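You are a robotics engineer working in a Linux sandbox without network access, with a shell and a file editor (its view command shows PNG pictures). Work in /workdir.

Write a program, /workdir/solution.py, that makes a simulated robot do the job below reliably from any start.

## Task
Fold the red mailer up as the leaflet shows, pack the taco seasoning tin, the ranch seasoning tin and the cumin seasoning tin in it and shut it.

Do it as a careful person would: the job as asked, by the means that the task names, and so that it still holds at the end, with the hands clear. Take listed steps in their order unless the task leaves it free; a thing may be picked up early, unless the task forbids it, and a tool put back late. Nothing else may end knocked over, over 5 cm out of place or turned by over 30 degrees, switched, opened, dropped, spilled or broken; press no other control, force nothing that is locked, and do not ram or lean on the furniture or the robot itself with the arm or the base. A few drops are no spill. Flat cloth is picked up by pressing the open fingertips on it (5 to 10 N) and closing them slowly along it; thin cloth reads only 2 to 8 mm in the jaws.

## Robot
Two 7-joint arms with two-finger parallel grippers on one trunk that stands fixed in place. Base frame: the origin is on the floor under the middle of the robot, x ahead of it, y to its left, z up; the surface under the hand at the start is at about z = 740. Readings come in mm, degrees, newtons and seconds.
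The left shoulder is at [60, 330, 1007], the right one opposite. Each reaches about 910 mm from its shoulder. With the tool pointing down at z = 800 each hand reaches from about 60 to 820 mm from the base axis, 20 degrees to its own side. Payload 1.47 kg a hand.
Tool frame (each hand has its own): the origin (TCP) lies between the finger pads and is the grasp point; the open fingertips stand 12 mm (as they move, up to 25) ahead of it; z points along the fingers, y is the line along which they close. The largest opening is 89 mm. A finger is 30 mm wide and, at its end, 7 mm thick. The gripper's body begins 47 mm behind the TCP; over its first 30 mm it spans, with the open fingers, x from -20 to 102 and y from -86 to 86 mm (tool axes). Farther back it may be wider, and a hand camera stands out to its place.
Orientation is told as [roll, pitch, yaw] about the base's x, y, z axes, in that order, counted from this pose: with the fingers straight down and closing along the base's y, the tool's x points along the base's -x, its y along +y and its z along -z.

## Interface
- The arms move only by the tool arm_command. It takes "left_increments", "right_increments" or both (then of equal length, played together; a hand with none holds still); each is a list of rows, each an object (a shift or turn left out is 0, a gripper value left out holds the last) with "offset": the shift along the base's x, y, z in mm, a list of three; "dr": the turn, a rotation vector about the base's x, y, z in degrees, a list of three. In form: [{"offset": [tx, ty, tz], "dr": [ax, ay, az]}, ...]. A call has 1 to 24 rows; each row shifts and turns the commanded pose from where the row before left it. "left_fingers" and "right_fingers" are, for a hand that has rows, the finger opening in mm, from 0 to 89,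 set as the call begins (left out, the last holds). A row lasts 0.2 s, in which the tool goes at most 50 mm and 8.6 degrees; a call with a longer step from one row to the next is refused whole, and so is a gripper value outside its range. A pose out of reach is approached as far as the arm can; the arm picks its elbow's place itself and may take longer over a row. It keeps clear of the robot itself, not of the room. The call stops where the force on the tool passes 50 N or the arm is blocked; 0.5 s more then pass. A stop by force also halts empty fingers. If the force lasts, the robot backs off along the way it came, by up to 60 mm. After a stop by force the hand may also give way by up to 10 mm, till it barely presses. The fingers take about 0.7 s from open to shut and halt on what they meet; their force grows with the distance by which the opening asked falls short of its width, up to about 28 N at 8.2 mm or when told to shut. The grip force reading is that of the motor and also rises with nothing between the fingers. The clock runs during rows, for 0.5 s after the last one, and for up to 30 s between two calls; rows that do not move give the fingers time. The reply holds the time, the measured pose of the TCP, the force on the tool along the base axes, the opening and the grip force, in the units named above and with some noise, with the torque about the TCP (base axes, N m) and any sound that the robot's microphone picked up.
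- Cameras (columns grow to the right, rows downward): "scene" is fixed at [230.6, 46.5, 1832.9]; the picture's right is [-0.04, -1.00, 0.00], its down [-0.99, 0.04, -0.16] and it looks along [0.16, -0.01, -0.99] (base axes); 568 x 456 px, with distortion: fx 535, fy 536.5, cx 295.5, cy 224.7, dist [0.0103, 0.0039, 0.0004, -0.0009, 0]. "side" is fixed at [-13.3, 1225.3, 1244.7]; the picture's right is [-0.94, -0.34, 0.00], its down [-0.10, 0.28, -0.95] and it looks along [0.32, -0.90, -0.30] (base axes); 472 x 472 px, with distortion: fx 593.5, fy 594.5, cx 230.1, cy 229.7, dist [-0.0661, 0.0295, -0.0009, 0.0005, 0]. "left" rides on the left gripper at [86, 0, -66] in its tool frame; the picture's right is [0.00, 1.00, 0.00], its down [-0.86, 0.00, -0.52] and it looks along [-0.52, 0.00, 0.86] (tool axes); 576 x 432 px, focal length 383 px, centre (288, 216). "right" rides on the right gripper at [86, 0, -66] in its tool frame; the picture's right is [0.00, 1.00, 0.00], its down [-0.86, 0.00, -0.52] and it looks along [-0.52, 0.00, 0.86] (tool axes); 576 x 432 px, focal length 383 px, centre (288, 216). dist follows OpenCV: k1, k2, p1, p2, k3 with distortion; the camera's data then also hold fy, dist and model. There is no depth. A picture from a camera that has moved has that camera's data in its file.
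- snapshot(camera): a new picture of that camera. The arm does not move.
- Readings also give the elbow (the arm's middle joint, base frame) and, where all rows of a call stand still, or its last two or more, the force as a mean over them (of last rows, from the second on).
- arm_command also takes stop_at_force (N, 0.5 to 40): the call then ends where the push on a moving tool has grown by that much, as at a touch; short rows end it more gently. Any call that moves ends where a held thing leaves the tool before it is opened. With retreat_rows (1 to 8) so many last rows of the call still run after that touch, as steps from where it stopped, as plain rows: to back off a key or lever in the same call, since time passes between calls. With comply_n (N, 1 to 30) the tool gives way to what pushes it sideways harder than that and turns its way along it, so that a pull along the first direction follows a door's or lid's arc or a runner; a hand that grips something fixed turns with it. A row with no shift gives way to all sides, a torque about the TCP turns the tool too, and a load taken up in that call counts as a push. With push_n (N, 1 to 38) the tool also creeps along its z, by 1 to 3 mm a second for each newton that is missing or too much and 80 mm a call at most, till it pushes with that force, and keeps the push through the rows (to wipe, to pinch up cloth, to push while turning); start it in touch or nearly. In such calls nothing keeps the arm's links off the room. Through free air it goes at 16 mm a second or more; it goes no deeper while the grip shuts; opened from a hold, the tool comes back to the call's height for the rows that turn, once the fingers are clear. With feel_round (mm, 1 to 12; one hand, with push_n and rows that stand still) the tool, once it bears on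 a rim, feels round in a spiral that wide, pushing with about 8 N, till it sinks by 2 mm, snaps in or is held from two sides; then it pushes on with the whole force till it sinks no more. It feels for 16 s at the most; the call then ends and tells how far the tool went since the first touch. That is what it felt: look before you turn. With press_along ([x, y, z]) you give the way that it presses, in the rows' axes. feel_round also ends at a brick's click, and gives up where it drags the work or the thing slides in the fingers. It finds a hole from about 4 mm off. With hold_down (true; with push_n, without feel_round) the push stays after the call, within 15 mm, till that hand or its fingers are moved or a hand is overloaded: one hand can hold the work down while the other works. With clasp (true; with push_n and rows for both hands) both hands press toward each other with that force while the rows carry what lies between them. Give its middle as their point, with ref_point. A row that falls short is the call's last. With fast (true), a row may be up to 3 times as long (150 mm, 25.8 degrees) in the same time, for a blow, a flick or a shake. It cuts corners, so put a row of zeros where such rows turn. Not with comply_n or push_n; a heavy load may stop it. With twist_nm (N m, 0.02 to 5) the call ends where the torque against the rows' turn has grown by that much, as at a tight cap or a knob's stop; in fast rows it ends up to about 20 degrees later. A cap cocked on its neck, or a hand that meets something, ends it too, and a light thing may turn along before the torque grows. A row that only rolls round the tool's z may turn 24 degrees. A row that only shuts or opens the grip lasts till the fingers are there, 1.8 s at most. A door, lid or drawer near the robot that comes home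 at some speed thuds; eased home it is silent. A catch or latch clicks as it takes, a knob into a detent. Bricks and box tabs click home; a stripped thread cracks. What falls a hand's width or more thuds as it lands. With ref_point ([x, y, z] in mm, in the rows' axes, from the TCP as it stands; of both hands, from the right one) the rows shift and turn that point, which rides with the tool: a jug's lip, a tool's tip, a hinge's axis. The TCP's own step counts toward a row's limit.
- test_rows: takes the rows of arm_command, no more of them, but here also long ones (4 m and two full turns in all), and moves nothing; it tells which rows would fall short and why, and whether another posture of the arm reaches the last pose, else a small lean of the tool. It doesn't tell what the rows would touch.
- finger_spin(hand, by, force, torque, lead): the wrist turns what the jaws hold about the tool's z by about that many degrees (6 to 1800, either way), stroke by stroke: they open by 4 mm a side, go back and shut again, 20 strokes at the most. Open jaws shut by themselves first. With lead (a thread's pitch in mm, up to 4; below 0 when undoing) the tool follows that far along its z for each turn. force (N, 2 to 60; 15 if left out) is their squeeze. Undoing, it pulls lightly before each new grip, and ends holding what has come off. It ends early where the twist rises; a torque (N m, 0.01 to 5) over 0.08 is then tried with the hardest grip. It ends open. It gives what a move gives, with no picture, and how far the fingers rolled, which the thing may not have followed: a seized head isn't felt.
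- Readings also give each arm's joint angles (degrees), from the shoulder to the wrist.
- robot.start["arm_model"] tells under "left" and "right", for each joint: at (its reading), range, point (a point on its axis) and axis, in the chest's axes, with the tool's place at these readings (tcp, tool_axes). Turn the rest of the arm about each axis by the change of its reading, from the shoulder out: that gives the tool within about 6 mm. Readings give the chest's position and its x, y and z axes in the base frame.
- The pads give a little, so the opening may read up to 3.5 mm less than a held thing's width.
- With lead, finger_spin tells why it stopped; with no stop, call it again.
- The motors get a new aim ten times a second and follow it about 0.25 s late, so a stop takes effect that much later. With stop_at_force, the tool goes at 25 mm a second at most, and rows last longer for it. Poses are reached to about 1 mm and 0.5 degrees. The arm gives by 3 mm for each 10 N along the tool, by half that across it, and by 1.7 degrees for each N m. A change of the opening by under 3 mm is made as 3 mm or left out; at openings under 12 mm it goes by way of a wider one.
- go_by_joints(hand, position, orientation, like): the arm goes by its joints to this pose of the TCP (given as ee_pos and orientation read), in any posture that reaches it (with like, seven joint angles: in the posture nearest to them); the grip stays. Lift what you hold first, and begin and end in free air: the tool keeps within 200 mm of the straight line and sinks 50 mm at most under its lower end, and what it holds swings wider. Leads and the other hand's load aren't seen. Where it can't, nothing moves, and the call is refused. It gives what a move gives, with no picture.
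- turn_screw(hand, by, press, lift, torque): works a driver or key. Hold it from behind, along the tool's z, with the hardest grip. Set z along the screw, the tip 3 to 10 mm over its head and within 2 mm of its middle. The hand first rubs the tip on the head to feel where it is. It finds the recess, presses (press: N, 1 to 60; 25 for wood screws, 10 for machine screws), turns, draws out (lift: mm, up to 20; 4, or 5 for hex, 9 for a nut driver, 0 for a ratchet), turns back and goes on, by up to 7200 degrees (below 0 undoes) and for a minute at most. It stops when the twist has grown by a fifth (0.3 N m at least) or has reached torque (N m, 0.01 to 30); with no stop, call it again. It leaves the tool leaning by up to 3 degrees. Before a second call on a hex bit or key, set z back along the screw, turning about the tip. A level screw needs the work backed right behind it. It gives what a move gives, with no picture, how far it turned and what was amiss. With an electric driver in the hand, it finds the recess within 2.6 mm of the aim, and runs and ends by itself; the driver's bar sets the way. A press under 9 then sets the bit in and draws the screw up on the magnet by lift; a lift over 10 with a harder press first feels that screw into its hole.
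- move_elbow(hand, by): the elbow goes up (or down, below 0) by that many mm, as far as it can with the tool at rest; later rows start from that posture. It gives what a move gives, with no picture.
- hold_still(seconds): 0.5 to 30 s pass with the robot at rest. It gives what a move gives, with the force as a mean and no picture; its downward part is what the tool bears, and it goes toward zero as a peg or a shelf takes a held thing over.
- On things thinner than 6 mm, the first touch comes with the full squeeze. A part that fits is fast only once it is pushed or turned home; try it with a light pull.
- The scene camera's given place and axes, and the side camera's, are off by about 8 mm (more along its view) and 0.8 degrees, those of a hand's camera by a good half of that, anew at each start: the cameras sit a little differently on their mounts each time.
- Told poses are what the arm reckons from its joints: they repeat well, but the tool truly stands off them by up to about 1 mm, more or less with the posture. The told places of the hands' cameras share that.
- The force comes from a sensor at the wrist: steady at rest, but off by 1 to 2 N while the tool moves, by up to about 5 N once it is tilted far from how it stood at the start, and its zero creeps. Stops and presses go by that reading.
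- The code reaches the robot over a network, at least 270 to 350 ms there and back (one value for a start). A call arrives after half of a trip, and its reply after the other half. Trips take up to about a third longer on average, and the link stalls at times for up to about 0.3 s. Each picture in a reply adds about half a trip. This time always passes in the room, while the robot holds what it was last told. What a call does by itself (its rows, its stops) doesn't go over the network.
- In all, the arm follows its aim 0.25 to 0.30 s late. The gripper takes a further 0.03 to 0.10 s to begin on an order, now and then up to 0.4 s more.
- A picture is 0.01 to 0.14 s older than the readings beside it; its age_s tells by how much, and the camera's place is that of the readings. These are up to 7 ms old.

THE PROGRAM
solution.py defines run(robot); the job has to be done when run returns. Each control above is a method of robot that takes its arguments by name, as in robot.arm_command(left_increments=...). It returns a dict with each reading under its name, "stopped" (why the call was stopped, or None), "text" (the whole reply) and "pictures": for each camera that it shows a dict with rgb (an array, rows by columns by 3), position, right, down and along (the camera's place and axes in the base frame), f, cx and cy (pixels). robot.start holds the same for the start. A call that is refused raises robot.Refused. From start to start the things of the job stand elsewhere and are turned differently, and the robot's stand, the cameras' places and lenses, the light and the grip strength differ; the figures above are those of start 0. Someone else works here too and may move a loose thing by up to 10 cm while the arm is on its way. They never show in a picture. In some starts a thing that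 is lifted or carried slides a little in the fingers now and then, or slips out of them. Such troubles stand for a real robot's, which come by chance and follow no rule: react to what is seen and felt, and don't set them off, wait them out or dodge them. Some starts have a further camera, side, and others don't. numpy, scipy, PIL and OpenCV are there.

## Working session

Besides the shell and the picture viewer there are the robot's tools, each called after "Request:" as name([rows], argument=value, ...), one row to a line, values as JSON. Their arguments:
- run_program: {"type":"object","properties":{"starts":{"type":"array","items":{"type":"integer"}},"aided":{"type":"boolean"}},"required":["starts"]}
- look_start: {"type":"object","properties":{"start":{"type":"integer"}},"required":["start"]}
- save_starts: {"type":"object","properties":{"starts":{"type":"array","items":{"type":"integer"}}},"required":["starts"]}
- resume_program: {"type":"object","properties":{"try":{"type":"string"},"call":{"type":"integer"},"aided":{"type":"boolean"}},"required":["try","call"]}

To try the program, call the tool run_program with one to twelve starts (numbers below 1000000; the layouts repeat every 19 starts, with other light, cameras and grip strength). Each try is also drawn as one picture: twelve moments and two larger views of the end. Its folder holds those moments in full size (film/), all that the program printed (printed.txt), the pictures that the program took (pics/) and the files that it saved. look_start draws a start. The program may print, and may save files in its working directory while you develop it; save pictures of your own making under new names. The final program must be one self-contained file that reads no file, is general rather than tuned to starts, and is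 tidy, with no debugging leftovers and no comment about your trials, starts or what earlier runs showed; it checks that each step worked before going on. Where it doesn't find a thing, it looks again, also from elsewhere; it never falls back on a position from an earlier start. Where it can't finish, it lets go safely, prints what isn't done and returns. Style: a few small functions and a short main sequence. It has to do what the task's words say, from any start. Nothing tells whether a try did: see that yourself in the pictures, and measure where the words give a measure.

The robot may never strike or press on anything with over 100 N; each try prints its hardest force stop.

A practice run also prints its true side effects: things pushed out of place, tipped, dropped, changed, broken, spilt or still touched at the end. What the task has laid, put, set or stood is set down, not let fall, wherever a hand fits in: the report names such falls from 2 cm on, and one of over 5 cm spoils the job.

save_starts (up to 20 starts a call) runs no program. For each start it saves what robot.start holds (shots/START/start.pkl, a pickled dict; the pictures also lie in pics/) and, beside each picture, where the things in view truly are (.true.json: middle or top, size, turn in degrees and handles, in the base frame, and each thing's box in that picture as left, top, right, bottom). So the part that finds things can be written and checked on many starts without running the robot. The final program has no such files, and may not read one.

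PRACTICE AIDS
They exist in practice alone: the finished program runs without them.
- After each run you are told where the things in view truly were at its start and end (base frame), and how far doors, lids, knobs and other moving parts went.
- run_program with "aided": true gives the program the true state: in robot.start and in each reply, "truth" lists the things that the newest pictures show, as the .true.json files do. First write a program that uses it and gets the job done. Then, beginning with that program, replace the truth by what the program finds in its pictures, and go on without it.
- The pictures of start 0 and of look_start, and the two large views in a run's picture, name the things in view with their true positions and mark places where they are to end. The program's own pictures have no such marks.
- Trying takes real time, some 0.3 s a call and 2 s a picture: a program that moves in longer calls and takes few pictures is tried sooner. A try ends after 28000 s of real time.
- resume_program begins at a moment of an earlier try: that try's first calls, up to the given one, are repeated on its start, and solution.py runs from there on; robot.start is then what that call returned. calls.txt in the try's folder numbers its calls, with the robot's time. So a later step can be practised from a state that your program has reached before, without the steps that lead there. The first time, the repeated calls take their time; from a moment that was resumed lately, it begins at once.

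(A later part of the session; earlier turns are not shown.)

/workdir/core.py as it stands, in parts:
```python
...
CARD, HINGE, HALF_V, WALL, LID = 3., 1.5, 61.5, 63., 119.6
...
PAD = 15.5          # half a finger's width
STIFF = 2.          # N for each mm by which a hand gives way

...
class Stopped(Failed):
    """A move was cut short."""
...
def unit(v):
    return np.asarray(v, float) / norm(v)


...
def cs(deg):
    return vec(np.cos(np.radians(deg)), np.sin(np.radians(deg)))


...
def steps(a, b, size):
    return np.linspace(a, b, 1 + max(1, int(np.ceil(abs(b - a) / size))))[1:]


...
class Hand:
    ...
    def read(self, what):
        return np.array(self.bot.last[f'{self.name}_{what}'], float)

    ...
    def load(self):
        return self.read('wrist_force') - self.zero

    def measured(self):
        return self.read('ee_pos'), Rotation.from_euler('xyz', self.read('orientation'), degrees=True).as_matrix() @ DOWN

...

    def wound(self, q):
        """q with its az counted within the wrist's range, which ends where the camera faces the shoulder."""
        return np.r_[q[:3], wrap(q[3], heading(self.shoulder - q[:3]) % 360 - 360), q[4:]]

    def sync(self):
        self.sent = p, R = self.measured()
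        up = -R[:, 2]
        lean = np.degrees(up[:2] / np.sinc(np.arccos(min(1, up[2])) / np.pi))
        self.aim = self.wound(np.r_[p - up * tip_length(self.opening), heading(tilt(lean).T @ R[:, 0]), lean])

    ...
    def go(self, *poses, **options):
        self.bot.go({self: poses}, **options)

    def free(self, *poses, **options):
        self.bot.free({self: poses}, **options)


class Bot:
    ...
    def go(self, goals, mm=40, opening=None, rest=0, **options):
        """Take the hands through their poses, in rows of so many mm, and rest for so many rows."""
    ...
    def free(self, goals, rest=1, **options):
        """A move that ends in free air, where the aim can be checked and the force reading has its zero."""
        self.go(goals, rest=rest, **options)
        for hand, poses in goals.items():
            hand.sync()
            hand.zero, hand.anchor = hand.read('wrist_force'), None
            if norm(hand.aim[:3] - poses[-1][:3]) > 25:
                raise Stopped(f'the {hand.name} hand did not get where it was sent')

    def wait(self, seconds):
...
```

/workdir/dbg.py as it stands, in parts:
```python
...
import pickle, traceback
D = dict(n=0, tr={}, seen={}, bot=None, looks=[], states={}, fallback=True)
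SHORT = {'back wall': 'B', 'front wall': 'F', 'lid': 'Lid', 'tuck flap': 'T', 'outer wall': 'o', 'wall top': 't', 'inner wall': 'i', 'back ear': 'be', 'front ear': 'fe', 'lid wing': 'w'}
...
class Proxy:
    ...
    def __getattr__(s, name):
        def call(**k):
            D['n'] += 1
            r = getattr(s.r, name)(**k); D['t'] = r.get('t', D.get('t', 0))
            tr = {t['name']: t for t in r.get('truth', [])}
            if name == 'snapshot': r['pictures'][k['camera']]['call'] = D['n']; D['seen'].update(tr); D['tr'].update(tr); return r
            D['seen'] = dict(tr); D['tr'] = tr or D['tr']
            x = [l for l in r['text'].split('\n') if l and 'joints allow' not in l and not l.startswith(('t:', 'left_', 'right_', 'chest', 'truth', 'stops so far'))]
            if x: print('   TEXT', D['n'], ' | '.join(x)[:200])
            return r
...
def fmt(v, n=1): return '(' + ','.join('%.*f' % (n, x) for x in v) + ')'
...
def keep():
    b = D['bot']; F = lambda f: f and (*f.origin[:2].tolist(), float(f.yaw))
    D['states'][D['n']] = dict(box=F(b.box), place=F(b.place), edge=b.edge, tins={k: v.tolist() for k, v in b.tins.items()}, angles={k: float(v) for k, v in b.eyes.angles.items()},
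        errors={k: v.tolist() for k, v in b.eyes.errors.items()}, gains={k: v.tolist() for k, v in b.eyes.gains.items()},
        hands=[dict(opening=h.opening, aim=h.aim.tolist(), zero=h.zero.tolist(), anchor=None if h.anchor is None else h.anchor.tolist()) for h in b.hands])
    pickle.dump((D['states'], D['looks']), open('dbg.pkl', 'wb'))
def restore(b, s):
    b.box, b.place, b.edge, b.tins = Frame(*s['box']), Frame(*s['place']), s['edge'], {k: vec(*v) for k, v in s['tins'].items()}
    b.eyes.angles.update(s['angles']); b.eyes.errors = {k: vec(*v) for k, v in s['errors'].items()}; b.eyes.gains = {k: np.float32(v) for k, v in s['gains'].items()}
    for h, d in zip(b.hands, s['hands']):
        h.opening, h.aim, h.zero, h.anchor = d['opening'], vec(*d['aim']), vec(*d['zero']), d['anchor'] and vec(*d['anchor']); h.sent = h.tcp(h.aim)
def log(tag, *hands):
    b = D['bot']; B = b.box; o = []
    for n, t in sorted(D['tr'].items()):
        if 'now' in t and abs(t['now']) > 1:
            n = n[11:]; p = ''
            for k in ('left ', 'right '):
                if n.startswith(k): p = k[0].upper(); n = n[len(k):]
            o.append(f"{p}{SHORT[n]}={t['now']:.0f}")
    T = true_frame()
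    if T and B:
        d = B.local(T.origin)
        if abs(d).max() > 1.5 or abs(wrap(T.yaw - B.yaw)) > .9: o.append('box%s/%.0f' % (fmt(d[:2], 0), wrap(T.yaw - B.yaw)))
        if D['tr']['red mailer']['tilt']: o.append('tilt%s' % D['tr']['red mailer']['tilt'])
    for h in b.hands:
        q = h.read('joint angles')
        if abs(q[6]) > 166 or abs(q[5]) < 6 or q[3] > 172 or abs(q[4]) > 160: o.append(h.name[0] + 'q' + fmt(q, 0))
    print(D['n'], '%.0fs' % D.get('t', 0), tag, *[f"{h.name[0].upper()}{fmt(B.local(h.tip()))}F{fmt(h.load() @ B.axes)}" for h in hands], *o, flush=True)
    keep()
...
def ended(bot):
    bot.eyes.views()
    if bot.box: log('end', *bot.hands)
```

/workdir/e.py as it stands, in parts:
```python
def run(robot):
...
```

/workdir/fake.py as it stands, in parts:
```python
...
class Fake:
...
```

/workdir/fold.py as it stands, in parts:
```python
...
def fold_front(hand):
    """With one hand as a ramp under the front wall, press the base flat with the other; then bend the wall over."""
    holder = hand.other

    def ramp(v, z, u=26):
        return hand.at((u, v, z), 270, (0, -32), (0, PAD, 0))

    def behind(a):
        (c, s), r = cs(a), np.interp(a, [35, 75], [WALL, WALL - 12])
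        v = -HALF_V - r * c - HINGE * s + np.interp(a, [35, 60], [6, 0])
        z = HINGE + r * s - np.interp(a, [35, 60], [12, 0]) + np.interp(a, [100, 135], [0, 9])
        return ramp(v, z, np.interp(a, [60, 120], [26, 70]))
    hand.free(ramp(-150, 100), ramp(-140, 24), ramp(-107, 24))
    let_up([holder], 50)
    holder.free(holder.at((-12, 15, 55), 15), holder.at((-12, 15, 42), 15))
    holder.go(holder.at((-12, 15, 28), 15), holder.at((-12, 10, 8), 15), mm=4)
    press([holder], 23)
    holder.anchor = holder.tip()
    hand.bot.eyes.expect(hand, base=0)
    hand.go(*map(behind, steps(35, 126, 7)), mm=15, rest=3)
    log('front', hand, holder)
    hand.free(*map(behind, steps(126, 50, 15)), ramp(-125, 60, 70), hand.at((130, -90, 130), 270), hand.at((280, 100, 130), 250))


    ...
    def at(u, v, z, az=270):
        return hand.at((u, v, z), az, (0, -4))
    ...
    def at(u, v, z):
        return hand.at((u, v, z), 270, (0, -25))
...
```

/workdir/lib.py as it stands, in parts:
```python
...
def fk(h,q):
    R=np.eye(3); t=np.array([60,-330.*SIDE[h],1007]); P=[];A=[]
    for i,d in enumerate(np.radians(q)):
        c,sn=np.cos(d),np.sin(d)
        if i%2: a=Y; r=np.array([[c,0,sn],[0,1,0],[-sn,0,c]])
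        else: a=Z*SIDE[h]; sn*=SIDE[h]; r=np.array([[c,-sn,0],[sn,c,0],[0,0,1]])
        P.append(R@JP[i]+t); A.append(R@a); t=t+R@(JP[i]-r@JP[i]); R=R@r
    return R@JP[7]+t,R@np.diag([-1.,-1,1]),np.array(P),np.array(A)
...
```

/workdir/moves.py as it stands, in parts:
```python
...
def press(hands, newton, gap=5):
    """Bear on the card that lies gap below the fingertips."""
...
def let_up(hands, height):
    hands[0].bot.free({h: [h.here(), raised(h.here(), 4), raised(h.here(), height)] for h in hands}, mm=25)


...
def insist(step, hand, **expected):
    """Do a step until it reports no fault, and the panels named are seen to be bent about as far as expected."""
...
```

View /tmp/a.png

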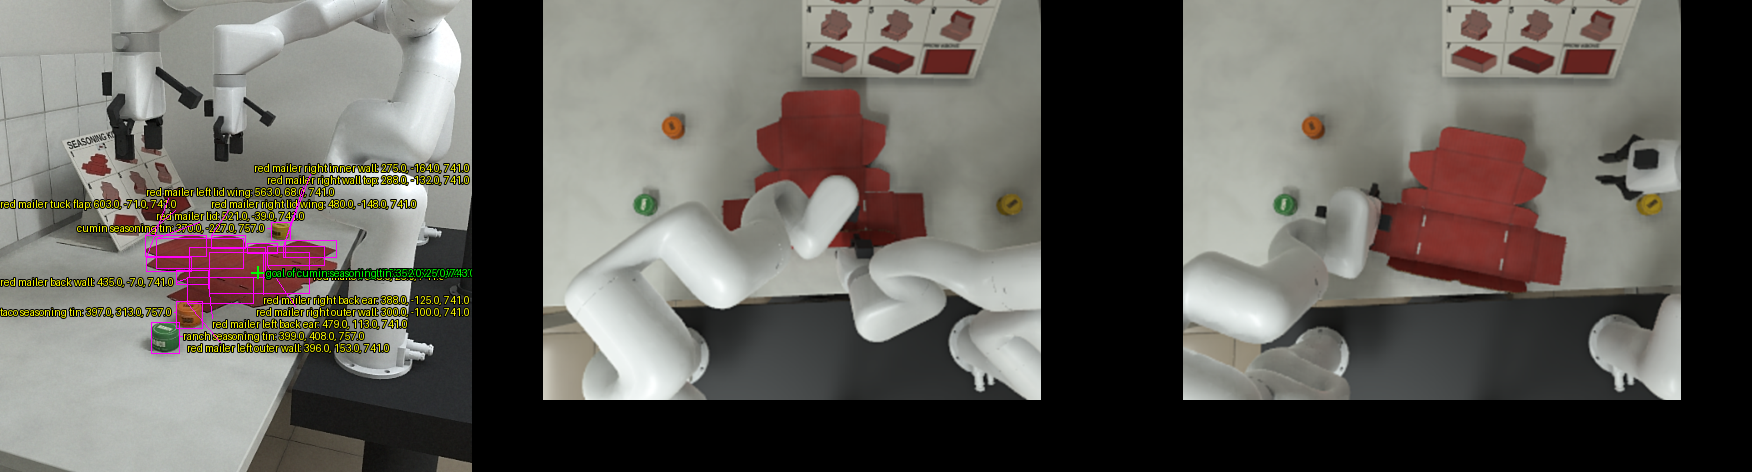

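```bash
cd /workdir; cut -c1-300 runs/047_start6/printed.txt | tail -22; echo; cut -c1-250 runs/047_start12/printed.txt | awk '/== crease_back/{f=1} f' | head -16
```

```text
58 113s tin down 46.4 R(213.5,406.1,17.7)F(0.0,0.3,-0.1)
61   tin cumin (465,-430) 0.95 err(0.7,-0.8)
67   look (525.7,24.0,200.1) by (0.5,-0.0,0.0) len (1237,1237) err(0.3,-0.1,0.1)
69 132s press L(-46.1,-97.2,3.1)F(-0.5,0.4,3.4) R(44.0,147.6,3.1)F(0.3,-0.0,4.5)
74   look (494.2,46.9,198.6) by (21.8,-32.3,-1.5) len (73,1337) err(0.8,-0.2,-0.4)
78   look (494.1,47.1,198.6) by (-0.0,-0.2,-0.0) len (1201,1201) err(0.8,-0.3,-0.4)
80 145s press L(-85.3,-73.5,2.8)F(-0.3,0.7,4.0) R(85.0,122.9,2.9)F(0.7,1.0,5.3)
85   look (479.2,38.8,225.1) by (16.8,3.0,26.5) len (50,1763) err(0.7,-0.5,0.1)
89   look (479.0,39.0,225.2) by (0.0,-0.3,0.1) len (1269,1269) err(0.7,-0.7,0.2)
91 160s press L(-120.2,-24.0,3.1)F(0.4,-0.1,4.8) R(119.8,74.6,3.0)F(-0.8,-1.1,3.3)
96   look (458.3,13.8,259.2) by (32.4,3.1,34.0) len (100,1924) err(0.3,-0.6,0.2)
100   look (458.5,13.9,259.2) by (-0.1,0.1,0.0) len (1600,1600) err(0.2,-0.5,0.2)
102 175s press L(-129.4,12.1,2.9)F(-0.1,-1.8,6.4) R(129.1,36.8,2.9)F(0.1,-1.5,4.9)
107   look (449.4,2.2,267.5) by (13.1,-6.7,8.3) len (1803,1803) err(0.8,-0.6,0.5)
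   TEXT 109 right hand out of reach, approached as far as the arm can: row 12 (row 12: the arm would meet the other arm; short by 24.0 mm and 0.0 degrees)
112 196s press L(0.1,98.8,3.3)F(0.4,-1.7,23.6)
115   look (449.7,2.4,267.5) by (-0.2,0.3,0.0) len (1290,1290) err(0.6,-0.2,0.5)
   TEXT 116 right hand out of reach, approached as far as the arm can: row 2 (row 2: the arm would meet the other arm; short by 22.0 mm and 0.0 degrees)
crease_back: the right hand did not get where it was sent
   TEXT 117 right hand out of reach, approached as far as the arm can: row 3 (row 3: the arm would meet the other arm; short by 29.0 mm and 0.0 degrees)
The mailer is not folded, packed or shut: the right hand did not get where it was sent
125 218s end L(-324.6,-83.4,259.1)F(0.2,-0.1,0.0) R(334.1,-53.9,259.4)F(0.0,0.0,0.0) box(-4,-1)/1

139 225s == crease_back True R(25.2,-154.5,103.1)F(0.0,0.0,0.0) L(0.7,98.2,3.7)F(-0.1,1.4,22.8) B=27 F=1 Lo=2 Ro=2 tilt27
145 240s press L(13.1,11.9,3.2)F(-2.4,-1.5,22.5) B=27 F=32
   TEXT 146 stopped in row 14 (left hand): the force on the tool passed its limit at 50 N (the readings are from after the stop); the commanded pose is now the measured one
fold_front: stopped in row 14 (left hand): the force on the tool passed its limit at 50 N (the readings are from after the stop); the commanded pose is now the measured one
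150   look (420.6,0.9,-82.8) by (-2.2,19.5,4.7) len (389,313) front=62/56.3 err(-0.7,-14.5,-3.8) BADPOSE
150 246s == fold_front True R(57.8,-93.9,132.9)F(0.0,0.0,0.0) L(13.4,-24.3,3.6)F(-0.3,-0.5,0.8) B=25 F=56
   TEXT 151 right hand out of reach, approached as far as the arm can: row 4 (row 4: the arm would meet the other arm; short by 7.0 mm and 6.0 degrees)
   TEXT 152 right hand out of reach, approached as far as the arm can: row 1 (row 1: the arm would meet the other arm; short by 9.0 mm and 8.0 degrees)
fold_back: the right hand did not get where it was sent
   TEXT 153 right hand out of reach, approached as far as the arm can: row 3 (row 3: the arm would meet the other arm; short by 30.0 mm and 0.0 degrees)
The mailer is not folded, packed or shut: the right hand did not get where it was sent
161 268s end L(-331.3,8.2,259.5)F(-0.5,-0.0,-0.3) R(316.7,-117.7,261.0)F(0.0,0.0,0.0)
```

View /workdir/runs/047_start6/film.png

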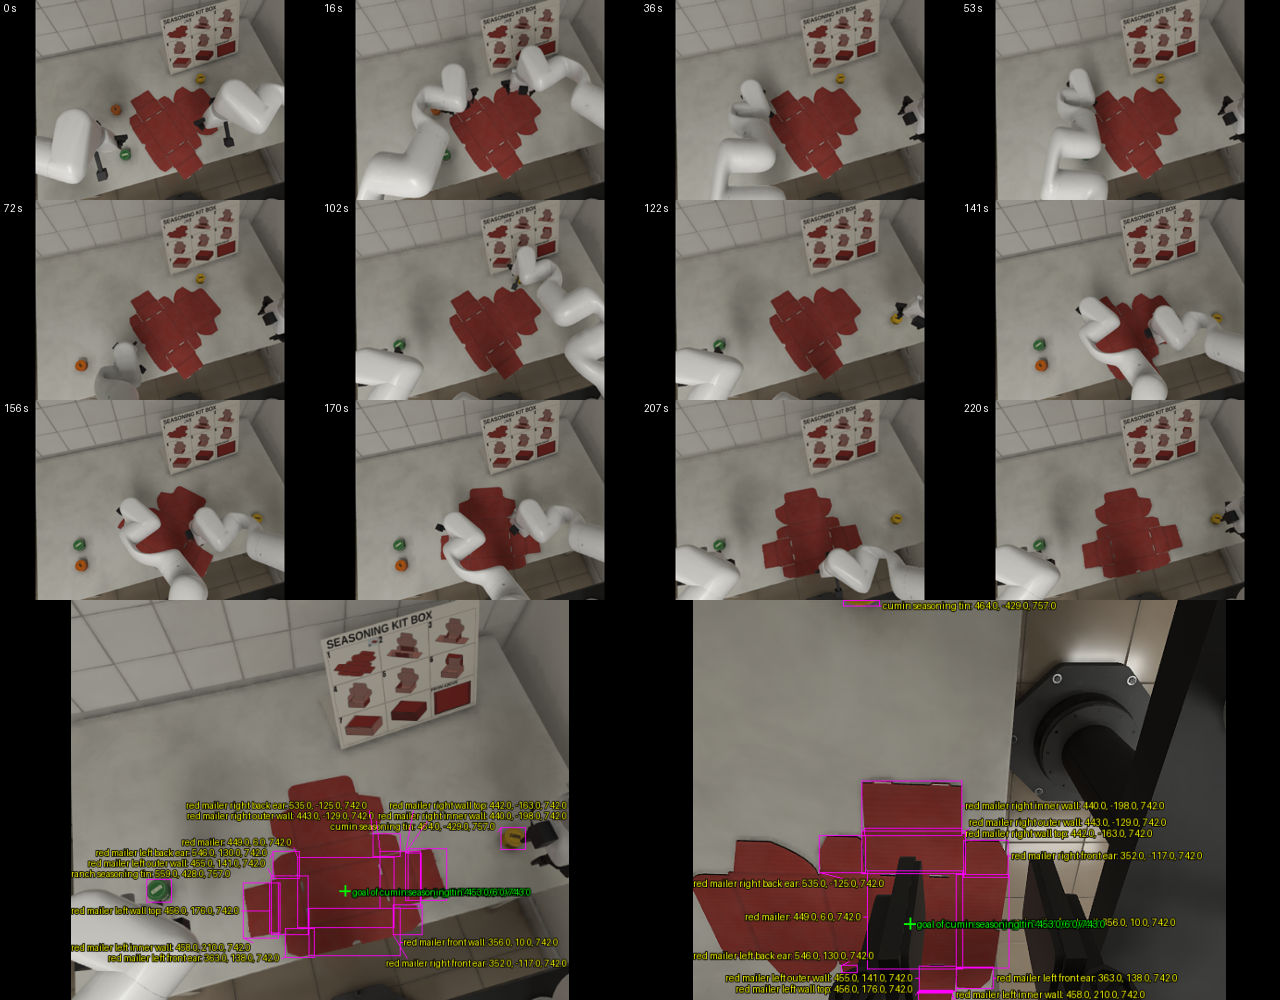

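```bash
cd /workdir; cat mk.sh; cat e.py | head -20; python3 - <<'E'
import re
s=open('core.py').read()
s=s.replace('''    def wound(self, q):''','''    def swing(self):
        """How far the elbow has strayed from the upright plane through shoulder and wrist; outward counts up."""
        p, R = self.measured()
        return (self.read('elbow') - self.shoulder) @ unit(np.cross(p - R[:, 2] * WRIST - self.shoulder, Z)) * self.side

    def raise_elbow(self):
        if abs(self.swing()) > 40:
            self.bot.last = self.bot.robot.move_elbow(hand=self.name, by=300)

    def wound(self, q):''')
s=s.replace("STIFF = 2. ","WRIST = 250.        # from the wrist to the TCP\nSTIFF = 2. ")
s=s.replace('''                raise Stopped(f'the {hand.name} hand did not get where it was sent')
''','''                raise Stopped(f'the {hand.name} hand did not get where it was sent')
''')
s=s.replace('''        for hand, poses in goals.items():
            hand.sync()
            hand.zero''','''        for hand, poses in goals.items():
            hand.raise_elbow()
            hand.sync()
            hand.zero''')
open('core.py','w').write(s)
s=open('dbg.py').read()
s=s.replace("looks=[], states={},","looks=[], states={}, arm={},")
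s=s.replace("            D['seen'] = dict(tr);","""            D['arm'][D['n']] = (name, D['t'], {k: r[k] for k in r if k.endswith(('_ee_pos', '_orientation', '_elbow', 'joint angles', '_wrist_force', '_width'))})
            if D.get('verbose'): print('  ', D['n'], name, k.get('hand', ''), '%.1f' % D['t'], *[fmt(r[h + '_ee_pos'], 0) + 'e' + fmt(r[h + '_elbow'], 0) + fmt(r[h + '_joint angles'], 0) for h in D['verbose']])
            D['seen'] = dict(tr);""")
s=s.replace("pickle.dump((D['states'], D['looks']),","pickle.dump((D['states'], D['looks'], D['arm']),")
s=s.replace("if abs(q[6]) > 166 or abs(q[5]) < 6 or q[3] > 172 or abs(q[4]) > 160: o.append(h.name[0] + 'q' + fmt(q, 0))","if abs(h.swing()) > 90: o.append(h.name[0] + 'sw%.0f/%.0f' % (h.swing(), h.read('elbow')[2]))")
s=s.replace("and not l.startswith(('t:',","and not l.startswith(('hardest', 't:',")
open('dbg.py','w').write(s)
E
python3 - <<'E'
import pickle,lib,numpy as np
import fake
r=fake.Fake(0)
p,R,P=lib.fk('right',r.q['right'])[:3]
print(np.round(P), np.round(p))
E
```

```text
#!/bin/bash
# mk.sh [extra files]: debug build.  mk.sh final: tidy build
cd /workdir; P="core.py see.py eyes.py moves.py prep.py fold.py sides.py lid.py main.py"
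if [ "$1" = final ]; then cat $P | grep -vE '^\s*(log|tracked|found|surveyed|ended)\(' | sed 's/except bot.robot.Refused as why:$/except bot.robot.Refused:/' > solution.py
else cat $P dbg.py "$@" > solution.py; fi
python3 -m py_compile solution.py && wc -l solution.py


def run(robot):
    bot = Bot(robot)
    left, right = bot.hands[LEFT], bot.hands[RIGHT]
    true_box(bot)
    lean_lid(bot, RIGHT)
    true_box(bot)
    ease_walls(bot, LEFT, vec(0, 0, 0))
    true_box(bot)
    finish_ear(bot, LEFT)
    true_box(bot)
    if not fold_side(bot, LEFT):
        return
    true_box(bot)
    clamp_wall(bot, LEFT)
    true_box(bot)
    finish_ear(bot, RIGHT)
    true_box(bot)
    if not fold_side(bot, RIGHT):
[[  60. -330. 1007.]
 [  60. -330. 1007.]
 [  62. -329. 1300.]
 [ 106. -300. 1300.]
 [ 394. -110. 1235.]
 [ 394. -110. 1235.]
 [ 458.  -68. 1138.]] [458. -68. 989.]
```

```bash
cd /workdir; cat > ex.py <<'E'
import pickle,sys
run_,call,body=sys.argv[1],int(sys.argv[2]),sys.stdin.read()
st=pickle.load(open(f'runs/{run_}/dbg.pkl','rb'))[0]
k=max(c for c in st if c<=call)
open('e.py','w').write(f"\n\ndef run(robot):\n    bot = Bot(robot); left, right = bot.hands; restore(bot, {st[k]!r}); D['n'] = {call}\n    try:\n"+''.join('        '+l+'\n' for l in body.splitlines())+"    except (Failed, robot.Refused) as why:\n        print('FAILED', why)\n    ended(bot)\n")
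print('state of call',k)
E
python3 ex.py 047_start0 89 <<'E'
D['verbose'] = ['right']
print(fmt(right.read('joint angles'),0), right.swing(), fmt(left.read('joint angles'),0), left.swing())
insist(fold_front, right, front=62)
insist(fold_back, right, back=75)
E
python3 - <<'E'
s=open('fold.py').read()
s=s.replace("""ramp(-125, 60, 70), hand.at((130, -90, 130), 270), hand.at((280, 100, 130), 250))""","""ramp(-125, 60, 70))
    hand.free(hand.at((130, -90, 130), 270))
    hand.free(hand.at((280, 100, 130), 250))""")
open('fold.py','w').write(s)
E
./mk.sh e.py
```

```text
state of call 89
1476 solution.py
```

Request:
resume_program(try="047_start0", call=89, aided=true)

```text
start 0: the program ran to its end; ended at 232 s after 45 calls; force stops 1, the hardest at 50 N; side effects: kit box is still touched; picture: runs/048_start0/film.png
truly, at the start (base frame, mm): red mailer middle [348.0, 26.0, 741.0], turned -111.0 degrees; taco seasoning tin middle [397.0, 313.0, 757.0], turned -162.0 degrees; red mailer inside top [352.0, 25.0, 743.0], turned -111.0 degrees; ranch seasoning tin middle [399.0, 408.0, 757.0], turned 171.0 degrees; cumin seasoning tin middle [370.0, -227.0, 757.0], turned -20.0 degrees; red mailer back wall middle [435.0, -7.0, 741.0], turned to -0.0 degrees (shut 90.0, open 0.0); red mailer lid middle [521.0, -39.0, 741.0], turned to -0.0 degrees (shut 90.0, open 0.0); red mailer right lid wing middle [480.0, -148.0, 741.0], turned to 0.0 degrees (shut 90.0, open 0.0); red mailer right back ear middle [388.0, -125.0, 741.0], turned to 0.0 degrees (shut 90.0, open 0.0); red mailer tuck flap middle [603.0, -71.0, 741.0], turned to -0.0 degrees (shut 90.0, open 0.0); red mailer right outer wall middle [300.0, -100.0, 741.0], turned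 to 0.0 degrees (shut 90.0, open 0.0); red mailer left lid wing middle [563.0, 68.0, 741.0], turned to 0.0 degrees (shut 90.0, open 0.0); red mailer left back ear middle [479.0, 113.0, 741.0], turned to 0.0 degrees (shut 90.0, open 0.0); red mailer right wall top middle [288.0, -132.0, 741.0], turned to 0.0 degrees (shut 90.0, open 0.0); red mailer right inner wall middle [275.0, -164.0, 741.0], turned to 0.0 degrees (shut 90.0, open 0.0); red mailer left outer wall middle [396.0, 153.0, 741.0], turned to 0.0 degrees (shut 90.0, open 0.0)
truly, at the end (base frame, mm): red mailer middle [359.0, -2.0, 741.0], turned -89.0 degrees; taco seasoning tin middle [580.0, 345.0, 757.0], turned -160.0 degrees; red mailer inside top [363.0, -2.0, 743.0], turned -89.0 degrees; ranch seasoning tin middle [399.0, 408.0, 757.0], turned 171.0 degrees; cumin seasoning tin middle [365.0, -430.0, 757.0], turned -57.0 degrees; red mailer back wall middle [449.0, 0.0, 755.0], turned to 26.1 degrees (shut 90.0, open 0.0); red mailer front wall middle [266.0, -4.0, 747.0], turned to 10.7 degrees (shut 90.0, open 0.0); red mailer right outer wall middle [362.0, -137.0, 742.0], turned to 0.2 degrees (shut 90.0, open 0.0); red mailer right back ear middle [450.0, -127.0, 755.0], turned to 0.1 degrees (shut 90.0, open 0.0); red mailer left outer wall middle [356.0, 133.0, 742.0], turned to 0.3 degrees (shut 90.0, open 0.0); red mailer right front ear middle [270.0, -131.0, 747.0], turned to 0.0 degrees (shut 90.0, open 0.0); red mailer right wall top middle [362.0, -172.0, 742.0], turned to 0.4 degrees (shut 90.0, open 0.0); red mailer left back ear middle [444.0, 127.0, 755.0], turned to 0.1 degrees (shut 90.0, open 0.0); red mailer lid middle [531.0, 2.0, 795.0], turned to -0.2 degrees (shut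 90.0, open 0.0); red mailer left front ear middle [265.0, 123.0, 747.0], turned to 0.0 degrees (shut 90.0, open 0.0); red mailer left wall top middle [355.0, 168.0, 742.0], turned to 0.1 degrees (shut 90.0, open 0.0)
truly, parts that move: red mailer back wall turns from 90 (shut) to 0 (open) degrees: -0 at the start, -0 to 70.9 on the way, 26.1 at the end; red mailer lid turns from 90 (shut) to 0 (open) degrees: -0 at the start, -0.2 to 0.3 on the way, -0.2 at the end; red mailer right lid wing turns from 90 (shut) to 0 (open) degrees: 0 at the start, 0 to 0.1 on the way, 0.1 at the end; red mailer right back ear turns from 90 (shut) to 0 (open) degrees: 0 at the start, 0 to 0.1 on the way, 0.1 at the end; red mailer tuck flap turns from 90 (shut) to 0 (open) degrees: -0 at the start, -0 to -0 on the way, -0 at the end; red mailer right outer wall turns from 90 (shut) to 0 (open) degrees: 0 at the start, 0 to 2.4 on the way, 0.2 at the end; red mailer left lid wing turns from 90 (shut) to 0 (open) degrees: 0 at the start, 0 to 0.1 on the way, 0.1 at the end; red mailer left back ear turns from 90 (shut) to 0 (open) degrees: 0 at the start, 0 to 0.1 on the way, 0.1 at the end
e(106,-378,1297)(-72,20,147,166,-68,46,-48)
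   TEXT 109 right hand out of reach, approached as far as the arm can: row 1
   110 arm_command  195.5 (262,-133,895)e(134,-534,1211)(-81,53,128,156,-42,69,-101)
   111 move_elbow right 197.1 (261,-134,894)e(11,-444,1277)(-120,34,164,159,-11,55,-127)
   TEXT 111 right hand out of reach, approached as far as the arm can: row 1
   112 arm_command  199.5 (454,-282,895)e(77,-381,1300)(-121,13,129,138,-13,51,-143)
   113 move_elbow right 200.7 (454,-281,895)e(77,-381,1300)(-121,13,129,138,-13,51,-143)
   TEXT 113 right hand out of reach, approached as far as the arm can: row 1
116   look (356.4,-2.3,271.0) by (-0.7,4.5,0.8) len (1575,1575) front=13/13.9 err(0.3,-0.6,0.0)
116 201s == fold_front False R(280.8,92.1,130.8)F(0.0,0.0,0.0) L(12.6,6.0,2.7)F(-3.3,-3.0,19.1) B=26 F=14
   117 arm_command  205.8 (224,-30,777)e(76,-279,1300)(-69,-0,141,157,-71,32,-45)
   118 arm_command  207.6 (225,-31,776)e(76,-279,1300)(-69,-0,141,157,-71,32,-45)
   119 arm_command  209.0 (225,-31,776)e(76,-279,1300)(-69,-0,141,157,-71,32,-45)
   120 arm_command  211.8 (225,-31,776)e(76,-279,1300)(-69,-0,141,157,-71,32,-45)
   121 arm_command  213.8 (224,-31,776)e(76,-279,1300)(-69,-0,141,157,-71,32,-45)
   122 arm_command  215.1 (224,-31,776)e(76,-279,1300)(-69,-0,141,157,-71,32,-45)
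122 215s press L(12.5,10.5,2.6)F(-1.2,-1.2,21.1) B=26 F=11 box(-0,3)/-0
   123 arm_command  219.1 (299,-74,802)e(101,-340,1302)(-80,10,133,160,-83,32,-54)
123 219s front R(70.2,-46.1,41.8)F(0.3,1.7,-1.0) L(12.5,10.5,2.6)F(-1.2,-1.1,21.2) B=26 F=11 box(-0,3)/-0
   124 arm_command  221.7 (207,-75,812)e(108,-383,1296)(-72,21,146,167,-70,46,-49)
   125 move_elbow right 223.1 (207,-75,812)e(71,-374,1301)(-92,18,166,167,-65,39,-52)
   TEXT 125 right hand out of reach, approached as far as the arm can: row 1
   126 arm_command  225.1 (269,-134,894)e(107,-514,1236)(-87,46,132,156,-36,64,-108)
   127 move_elbow right 226.8 (269,-134,895)e(-10,-415,1283)(-132,32,175,158,-3,54,-135)
   TEXT 127 right hand out of reach, approached as far as the arm can: row 1
   128 arm_command  229.2 (462,-281,894)e(82,-361,1302)(-129,9,136,137,-9,50,-147)
131   look (357.5,-2.7,271.3) by (0.3,1.0,0.3) len (1545,1545) front=10/10.7 err(0.7,-1.5,0.3)
131 229s == fold_front False R(280.7,98.1,129.8)F(0.0,0.0,0.0) L(12.2,9.5,2.6)F(-1.2,-1.3,21.4) B=26 F=11
FAILED fold_front did not work with the right hand
134 229s end L(12.2,9.5,2.6)F(-1.2,-1.3,21.4) R(280.7,98.1,129.8)F(0.0,0.0,0.0) B=26 F=11
```

```bash
cd /workdir; head -32 runs/048_start0/printed.txt | cut -c1-260
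```

```text
(-39,46,116,152,-59,68,-62) 198.97766851760537 (14,23,24,131,14,18,21) 34.82631586911594
   90 arm_command  157.5 (213,-26,777)e(54,-271,1299)(-22,-4,96,157,-64,30,-46)
   91 arm_command  159.3 (214,-26,777)e(54,-272,1299)(-22,-4,96,157,-64,30,-46)
   92 arm_command  162.8 (214,-26,777)e(55,-272,1299)(-21,-4,96,157,-64,30,-46)
   93 arm_command  165.6 (213,-26,776)e(54,-272,1299)(-22,-4,96,157,-64,30,-46)
   94 arm_command  167.6 (213,-26,776)e(54,-272,1299)(-22,-4,96,157,-64,30,-46)
   95 arm_command  168.8 (213,-26,776)e(54,-272,1299)(-22,-4,96,157,-64,30,-46)
95 169s press L(13.4,11.4,2.5)F(-2.3,-0.9,23.4) B=27 F=32
   96 arm_command  170.0 (214,-26,781)e(95,-288,1300)(-23,4,97,156,-70,37,-43)
   TEXT 96 stopped in row 3 (left hand): the force on the tool passed its limit at 50 N (the readings are from after the stop); the commanded pose is now the measured one
fold_front: stopped in row 3 (left hand): the force on the tool passed its limit at 50 N (the readings are from after the stop); the commanded pose is now the measured one
   97 arm_command  172.4 (213,-26,871)e(198,-392,1263)(-41,35,123,154,-68,69,-52)
   98 move_elbow right 174.1 (213,-26,871)e(81,-381,1300)(-84,20,162,157,-52,49,-63)
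   TEXT 98 right hand out of reach, approached as far as the arm can: row 1
101   look (351.6,-2.6,270.3) by (1.5,5.6,0.8) len (2209,2209) front=17/14.6 err(0.6,-1.4,0.3)
101 174s == fold_front False R(22.6,-126.0,110.3)F(0.0,0.0,0.0) L(12.0,5.6,3.4)F(-0.0,-0.1,-0.2) B=26 F=15
   102 arm_command  177.7 (219,-30,776)e(75,-279,1300)(-70,-0,143,157,-70,33,-44)
   103 arm_command  179.5 (219,-30,776)e(75,-279,1300)(-70,-0,143,157,-70,33,-44)
   104 arm_command  180.9 (219,-30,776)e(75,-279,1300)(-70,-0,143,157,-70,33,-44)
   105 arm_command  183.7 (219,-30,776)e(75,-279,1300)(-70,-0,143,157,-70,33,-44)
   106 arm_command  185.7 (219,-30,776)e(75,-279,1300)(-70,-0,143,157,-70,33,-44)
106 186s press L(11.9,10.7,2.7)F(-4.1,-3.6,19.6) B=26 F=14 box(-2,5)/1
   107 arm_command  189.7 (293,-72,802)e(99,-337,1302)(-80,10,135,160,-80,33,-54)
107 190s front R(69.0,-46.1,41.1)F(0.1,-0.1,0.0) L(12.0,10.8,2.7)F(-3.9,-3.5,19.4) B=26 F=14 box(-1,5)/1
   108 arm_command  192.3 (201,-73,812)e(106,-378,1297)(-72,20,147,166,-68,46,-48)
   109 move_elbow right 193.5 (201,-73,812)e(106,-378,1297)(-72,20,147,166,-68,46,-48)
   TEXT 109 right hand out of reach, approached as far as the arm can: row 1
   110 arm_command  195.5 (262,-133,895)e(134,-534,1211)(-81,53,128,156,-42,69,-101)
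   111 move_elbow right 197.1 (261,-134,894)e(11,-444,1277)(-120,34,164,159,-11,55,-127)
   TEXT 111 right hand out of reach, approached as far as the arm can: row 1
   112 arm_command  199.5 (454,-282,895)e(77,-381,1300)(-121,13,129,138,-13,51,-143)
   113 move_elbow right 200.7 (454,-281,895)e(77,-381,1300)(-121,13,129,138,-13,51,-143)
```

```bash
cd /workdir; python3 ex.py 047_start0 89 <<'E'
hand, holder = right, left
def ramp(v, z, u=26): return hand.at((u, v, z), 270, (0, -32), (0, PAD, 0))
def behind(a):
    (c, s), r = cs(a), np.interp(a, [35, 75], [WALL, WALL - 12])
    v = -HALF_V - r * c - HINGE * s + np.interp(a, [35, 60], [6, 0])
    z = HINGE + r * s - np.interp(a, [35, 60], [12, 0]) + np.interp(a, [100, 135], [0, 9])
    return ramp(v, z, np.interp(a, [60, 120], [26, 70]))
hand.free(ramp(-150, 100), ramp(-140, 24), ramp(-107, 24))
let_up([holder], 50)
holder.free(holder.at((-12, 15, 55), 15), holder.at((-12, 15, 42), 15))
holder.go(holder.at((-12, 15, 28), 15), holder.at((-12, 10, 8), 15), mm=4)
log('down', hand, holder)
press([holder], 23)
log('pressed', hand, holder)
D['verbose'] = ['left', 'right']
for a in steps(35, 126, 7):
    try: hand.go(behind(a), mm=15)
    except Stopped: pass
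    log('a%.0f' % a, hand, holder)
E
./mk.sh e.py
```

```text
state of call 89
1491 solution.py
```

Request:
resume_program(try="047_start0", call=89, aided=true)

```text
start 0: the program ran to its end; ended at 183 s after 22 calls; force stops 0; side effects: kit box is still touched; kit box front is still touched; picture: runs/049_start0/film.png
truly, at the start (base frame, mm): red mailer middle [348.0, 26.0, 741.0], turned -111.0 degrees; taco seasoning tin middle [397.0, 313.0, 757.0], turned -162.0 degrees; red mailer inside top [352.0, 25.0, 743.0], turned -111.0 degrees; ranch seasoning tin middle [399.0, 408.0, 757.0], turned 171.0 degrees; cumin seasoning tin middle [370.0, -227.0, 757.0], turned -20.0 degrees; red mailer back wall middle [435.0, -7.0, 741.0], turned to -0.0 degrees (shut 90.0, open 0.0); red mailer lid middle [521.0, -39.0, 741.0], turned to -0.0 degrees (shut 90.0, open 0.0); red mailer right lid wing middle [480.0, -148.0, 741.0], turned to 0.0 degrees (shut 90.0, open 0.0); red mailer right back ear middle [388.0, -125.0, 741.0], turned to 0.0 degrees (shut 90.0, open 0.0); red mailer tuck flap middle [603.0, -71.0, 741.0], turned to -0.0 degrees (shut 90.0, open 0.0); red mailer right outer wall middle [300.0, -100.0, 741.0], turned to 0.0 degrees (shut 90.0, open 0.0); red mailer left lid wing middle [563.0, 68.0, 741.0], turned to 0.0 degrees (shut 90.0, open 0.0); red mailer left back ear middle [479.0, 113.0, 741.0], turned to 0.0 degrees (shut 90.0, open 0.0); red mailer right wall top middle [288.0, -132.0, 741.0], turned to 0.0 degrees (shut 90.0, open 0.0); red mailer right inner wall middle [275.0, -164.0, 741.0], turned to 0.0 degrees (shut 90.0, open 0.0); red mailer left outer wall middle [396.0, 153.0, 741.0],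 turned to 0.0 degrees (shut 90.0, open 0.0)
truly, at the end (base frame, mm): red mailer middle [348.0, -2.0, 741.0], turned -90.0 degrees; taco seasoning tin middle [580.0, 345.0, 757.0], turned -160.0 degrees; red mailer inside top [352.0, -2.0, 743.0], turned -90.0 degrees; ranch seasoning tin middle [399.0, 408.0, 757.0], turned 171.0 degrees; cumin seasoning tin middle [365.0, -430.0, 757.0], turned -57.0 degrees; red mailer front wall middle [302.0, -1.0, 769.0], turned to 118.3 degrees (shut 90.0, open 0.0); red mailer right front ear middle [301.0, -129.0, 768.0], turned to 0.0 degrees (shut 90.0, open 0.0); red mailer back wall middle [438.0, -2.0, 756.0], turned to 26.3 degrees (shut 90.0, open 0.0); red mailer right outer wall middle [348.0, -137.0, 742.0], turned to 0.5 degrees (shut 90.0, open 0.0); red mailer right wall top middle [348.0, -171.0, 742.0], turned to 0.4 degrees (shut 90.0, open 0.0); red mailer right back ear middle [437.0, -129.0, 755.0], turned to 0.1 degrees (shut 90.0, open 0.0); red mailer left outer wall middle [348.0, 133.0, 742.0], turned to 0.8 degrees (shut 90.0, open 0.0); red mailer left front ear middle [301.0, 126.0, 768.0], turned to 0.0 degrees (shut 90.0, open 0.0); red mailer right inner wall middle [348.0, -206.0, 743.0], turned to -0.0 degrees (shut 90.0, open 0.0); red mailer left back ear middle [437.0, 126.0, 755.0], turned to 0.1 degrees (shut 90.0, open 0.0); red mailer lid middle [520.0, -2.0, 796.0], turned to -0.1 degrees (shut 90.0, open 0.0)
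truly, parts that move: red mailer back wall turns from 90 (shut) to 0 (open) degrees: -0 at the start, -0 to 27.2 on the way, 26.3 at the end; red mailer lid turns from 90 (shut) to 0 (open) degrees: -0 at the start, -0.1 to 0.3 on the way, -0.1 at the end; red mailer right lid wing turns from 90 (shut) to 0 (open) degrees: 0 at the start, 0 to 0.1 on the way, 0.1 at the end; red mailer right back ear turns from 90 (shut) to 0 (open) degrees: 0 at the start, 0 to 0.1 on the way, 0.1 at the end; red mailer tuck flap turns from 90 (shut) to 0 (open) degrees: -0 at the start, -0 to -0 on the way, -0 at the end; red mailer right outer wall turns from 90 (shut) to 0 (open) degrees: 0 at the start, 0 to 2.4 on the way, 0.5 at the end; red mailer left lid wing turns from 90 (shut) to 0 (open) degrees: 0 at the start, 0 to 0.1 on the way, 0.1 at the end; red mailer left back ear turns from 90 (shut) to 0 (open) degrees: 0 at the start, 0 to 0.1 on the way, 0.1 at the end
,1292)(-33,17,105,155,-75,48,-46)
99 173s a63 R(26.3,-101.8,42.3)F(-2.5,-3.8,-2.2) L(14.2,11.8,2.7)F(-0.2,0.9,21.6) B=26 F=60 box(0,2)/1
   100 arm_command  173.9 (358,-15,767)e(160,235,1271)(40,18,9,133,-6,29,128) (238,-31,804)e(153,-334,1290)(-35,18,106,156,-76,49,-46)
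100 174s a70 R(31.5,-95.3,43.3)F(-2.4,-4.1,-1.0) L(14.2,11.8,2.7)F(-0.2,0.8,22.0) B=26 F=66 box(0,2)/1 rsw93/1290
   101 arm_command  174.9 (358,-15,767)e(160,235,1271)(40,18,9,133,-6,29,128) (244,-36,805)e(159,-342,1288)(-38,20,107,157,-78,50,-46)
101 175s a77 R(36.3,-89.1,44.3)F(-2.3,-4.1,-0.1) L(14.2,11.8,2.7)F(-0.3,0.8,22.1) B=26 F=73 box(0,2)/1 rsw100/1288
   102 arm_command  176.0 (358,-15,767)e(160,235,1271)(40,18,9,133,-6,29,128) (250,-41,806)e(163,-350,1286)(-40,21,108,157,-79,51,-47)
102 176s a84 R(40.9,-83.2,45.2)F(-2.0,-4.1,0.4) L(14.2,11.8,2.7)F(-0.3,0.8,21.8) B=26 F=79 box(0,2)/1 rsw105/1286
   103 arm_command  177.0 (358,-15,767)e(160,235,1271)(40,18,9,133,-6,29,128) (257,-46,806)e(167,-358,1283)(-42,23,108,158,-81,51,-48)
103 177s a91 R(46.2,-76.1,45.5)F(-2.6,-4.0,0.6) L(14.2,11.8,2.7)F(-0.3,0.9,22.1) B=26 F=86 box(0,2)/1 rsw111/1283
   104 arm_command  178.0 (358,-15,767)e(160,235,1271)(40,18,9,133,-6,29,128) (263,-51,806)e(169,-365,1282)(-44,24,108,158,-82,51,-48)
104 178s a98 R(51.3,-70.2,45.6)F(-1.8,-3.9,1.5) L(14.2,11.9,2.7)F(-0.2,1.0,21.6) B=26 F=93 box(0,2)/1 rsw114/1282
   105 arm_command  179.0 (358,-15,767)e(160,235,1271)(40,18,9,133,-6,29,128) (269,-57,806)e(171,-372,1280)(-45,25,108,159,-83,51,-49)
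105 179s a105 R(56.8,-63.7,44.9)F(-1.9,-3.6,0.4) L(14.3,11.9,2.7)F(-0.2,0.9,21.6) B=26 F=100 box(0,2)/1 rsw118/1280
   106 arm_command  180.0 (358,-15,767)e(160,235,1271)(40,18,9,133,-6,29,128) (275,-62,806)e(173,-379,1278)(-47,26,108,159,-85,52,-50)
106 180s a112 R(62.3,-58.2,45.2)F(-2.0,-3.3,0.8) L(14.3,11.9,2.7)F(-0.0,1.1,21.3) B=26 F=106 box(1,2)/1 rsw122/1278
   107 arm_command  181.0 (358,-15,767)e(160,235,1271)(40,18,9,133,-6,29,128) (281,-68,804)e(174,-384,1276)(-49,26,108,160,-86,51,-50)
107 181s a119 R(67.7,-52.0,43.4)F(-1.9,-3.3,1.0) L(14.3,11.9,2.7)F(-0.1,1.0,21.7) B=26 F=113 box(1,2)/1 rsw125/1276
   108 arm_command  182.0 (358,-15,767)e(160,235,1271)(40,18,9,133,-6,29,128) (286,-69,803)e(174,-384,1277)(-49,26,106,159,-87,51,-50)
108 182s a126 R(69.3,-46.3,42.5)F(-0.4,-2.0,2.2) L(14.3,11.9,2.7)F(0.2,1.2,21.0) B=26 F=119 box(1,2)/1 rsw126/1277
111 182s end L(14.3,11.9,2.7)F(0.2,1.2,21.0) R(69.3,-46.3,42.5)F(-0.4,-2.0,2.2) B=26 F=118 box(1,2)/1 rsw126/1277
```

```bash
cd /workdir; head -12 runs/049_start0/printed.txt | cut -c1-200; grep -h -B2 -A1 'passed its limit' runs/047_start{1,2,5,7,13,16,17}/printed.txt | cut -c1-170
```

```text
93 166s down R(26.5,-120.2,15.8)F(1.1,-1.9,0.0) L(13.0,11.5,12.3)F(-2.7,-0.1,8.8) B=26 F=8 Lo=1 Ro=1 tilt10
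95 169s press L(13.5,11.1,2.6)F(-2.7,-1.1,23.6) B=26 F=33
95 169s pressed R(26.1,-120.2,16.0)F(0.4,-2.0,0.1) L(13.5,11.1,2.6)F(-2.7,-1.1,23.6) B=26 F=33
   96 arm_command  169.9 (358,-15,767)e(160,235,1271)(40,18,9,133,-6,29,128) (216,-25,786)e(107,-295,1299)(-24,7,99,156,-71,40,-43)
96 170s a42 R(25.9,-117.3,25.1)F(1.7,-3.1,-3.2) L(14.2,11.8,2.7)F(-0.9,0.3,22.4) B=26 F=38 box(0,2)/1
   97 arm_command  170.9 (358,-15,767)e(160,235,1271)(40,18,9,133,-6,29,128) (221,-26,792)e(125,-306,1296)(-28,11,102,156,-73,44,-44)
97 171s a49 R(26.3,-112.1,31.6)F(1.1,-2.5,-2.9) L(14.2,11.8,2.7)F(-0.5,0.7,22.1) B=26 F=46 box(0,2)/1
   98 arm_command  171.9 (358,-15,767)e(160,235,1271)(40,18,9,133,-6,29,128) (225,-25,799)e(138,-317,1294)(-31,14,104,155,-74,47,-45)
98 172s a56 R(25.4,-107.8,38.4)F(-0.3,-2.6,-3.4) L(14.2,11.8,2.7)F(-0.5,0.5,22.5) B=26 F=53 box(0,2)/1
   99 arm_command  172.9 (358,-15,767)e(160,235,1271)(40,18,9,133,-6,29,128) (231,-26,803)e(147,-326,1292)(-33,17,105,155,-75,48,-46)
99 173s a63 R(26.3,-101.8,42.3)F(-2.5,-3.8,-2.2) L(14.2,11.8,2.7)F(-0.2,0.9,21.6) B=26 F=60 box(0,2)/1
   100 arm_command  173.9 (358,-15,767)e(160,235,1271)(40,18,9,133,-6,29,128) (238,-31,804)e(153,-334,1290)(-35,18,106,156,-76,49,-46)
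48   look (393.1,100.0,261.7) by (-0.4,0.2,-0.0) len (1727,1727) err(1.1,-0.7,-0.3)
50 104s press L(-129.0,15.3,2.6)F(0.7,-2.1,6.8) R(130.6,34.1,2.9)F(0.7,0.5,3.8)
   TEXT 51 stopped in row 9 (left hand): the force on the tool passed its limit at 50 N (the readings are from after the stop); the commanded pose is now the measured one
drag: stopped in row 9 (left hand): the force on the tool passed its limit at 50 N (the readings are from after the stop); the commanded pose is now the measured one
55   look (399.8,30.4,267.3) by (67.9,16.7,5.6) len (298,1742) err(0.7,-1.1,0.3)
--
194 406s settle R(100.2,1.7,2.8)F(0.2,0.3,17.9) L(-217.5,-7.8,13.5)F(-0.1,-0.1,0.1) B=88 F=88 Li=26 Lo=26 Lt=1 Rbe=89 Rfe=89 Rw=-1
195 409s up L(-117.4,-8.1,70.3)F(-1.3,-0.2,0.7) R(100.3,1.6,2.9)F(0.7,-0.0,18.6) Lbe=90 Lfe=90 Li=26 Lo=89 Lt=1 Rbe=89 Rfe=89
   TEXT 196 stopped in row 7 (left hand): the force on the tool passed its limit at 50 N (the readings are from after the stop); the commanded pose is now the measured on
lock_side: stopped in row 7 (left hand): the force on the tool passed its limit at 50 N (the readings are from after the stop); the commanded pose is now the measured one
197 415s == lock_side False L(-96.6,-4.0,158.0)F(0.0,0.0,0.0) R(102.2,1.5,3.3)F(0.4,-0.4,1.8) B=87 F=87 Li=26 Lt=28 Rbe=90 Rfe=90 Rw=-1 box(2,-1)/-0
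--
48   look (408.4,124.1,252.2) by (0.1,0.0,0.0) len (1647,1647) err(-0.2,0.4,0.2)
50 102s press L(-128.6,6.0,3.1)F(-0.6,-0.4,4.3) R(129.3,45.4,3.0)F(1.8,-1.3,5.7)
   TEXT 51 stopped in row 14 (left hand): the force on the tool passed its limit at 50 N (the readings are from after the stop); the commanded pose is now the measured on
drag: stopped in row 14 (left hand): the force on the tool passed its limit at 50 N (the readings are from after the stop); the commanded pose is now the measured one
55   look (440.4,19.2,267.4) by (90.1,62.5,15.2) len (82,1744) err(0.8,0.5,0.4)
--
67   look (345.3,-13.6,251.4) by (0.2,-0.1,0.1) len (1726,1726) err(0.5,0.4,0.4)
69 135s press L(-128.3,4.8,2.9)F(-0.6,-0.0,5.2) R(127.7,46.4,2.8)F(1.3,-0.6,7.3)
   TEXT 70 stopped in row 2 (right hand): the force on the tool passed its limit at 50 N (the readings are from after the stop); the commanded pose is now the measured on
drag: stopped in row 2 (right hand): the force on the tool passed its limit at 50 N (the readings are from after the stop); the commanded pose is now the measured one
74   look (347.4,-11.3,252.0) by (-2.8,1.3,0.6) len (1783,1783) err(0.2,0.5,-0.0)
78   look (347.4,-11.3,251.9) by (-0.0,-0.0,-0.0) len (1758,1758) err(0.2,0.5,-0.1)
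80 147s press L(-128.9,4.4,2.8)F(-0.3,-0.2,4.0) R(128.5,45.6,2.7)F(2.5,-0.6,7.5)
   TEXT 81 stopped in row 7 (right hand): the force on the tool passed its limit at 50 N (the readings are from after the stop); the commanded pose is now the measured on
drag: stopped in row 7 (right hand): the force on the tool passed its limit at 50 N (the readings are from after the stop); the commanded pose is now the measured one
85   look (377.4,-1.1,261.3) by (-19.0,25.3,9.3) len (264,1677) err(-0.0,0.4,0.3)
89   look (377.7,-0.9,261.3) by (-0.2,0.2,0.0) len (1928,1928) err(-0.2,0.7,0.3)
91 160s press L(-129.3,15.1,2.9)F(1.2,-0.0,3.8) R(130.0,35.3,2.7)F(0.4,-0.1,4.4)
   TEXT 92 stopped in row 4 (right hand): the force on the tool passed its limit at 50 N (the readings are from after the stop); the commanded pose is now the measured on
drag: stopped in row 4 (right hand): the force on the tool passed its limit at 50 N (the readings are from after the stop); the commanded pose is now the measured one
96   look (381.4,0.3,263.2) by (-1.7,3.5,1.9) len (1829,1829) err(0.6,0.5,0.2)
--
225 448s settle L(-98.6,-1.0,2.7)F(-1.6,-1.8,19.2) R(217.6,-8.0,13.3)F(0.0,0.0,-0.3) B=88 F=88 Lbe=90 Lfe=90 Li=92 Lo=90 Lt=89 Ri=20 Ro=31 Rt=1 box(2,-1)/1
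226 451s up R(117.6,-7.6,70.3)F(1.3,-0.5,0.7) L(-100.3,-1.1,2.7)F(-0.9,0.3,17.4) Lbe=90 Lfe=90 Li=92 Lo=90 Lt=89 Rbe=93 Rfe=94 Ri=20 Rw=-1 Ro=90 Rt=1
   TEXT 227 stopped in row 7 (right hand): the force on the tool passed its limit at 50 N (the readings are from after the stop); the commanded pose is now the measured o
lock_side: stopped in row 7 (right hand): the force on the tool passed its limit at 50 N (the readings are from after the stop); the commanded pose is now the measured on
228 457s == lock_side False R(97.1,-3.5,157.5)F(0.0,0.0,0.0) L(-102.5,-1.1,2.8)F(-0.2,0.4,-0.4) B=88 F=88 Lbe=90 Lfe=90 Li=92 Lo=90 Lt=88 Ri=20 Rw=-1 Rt=27
```

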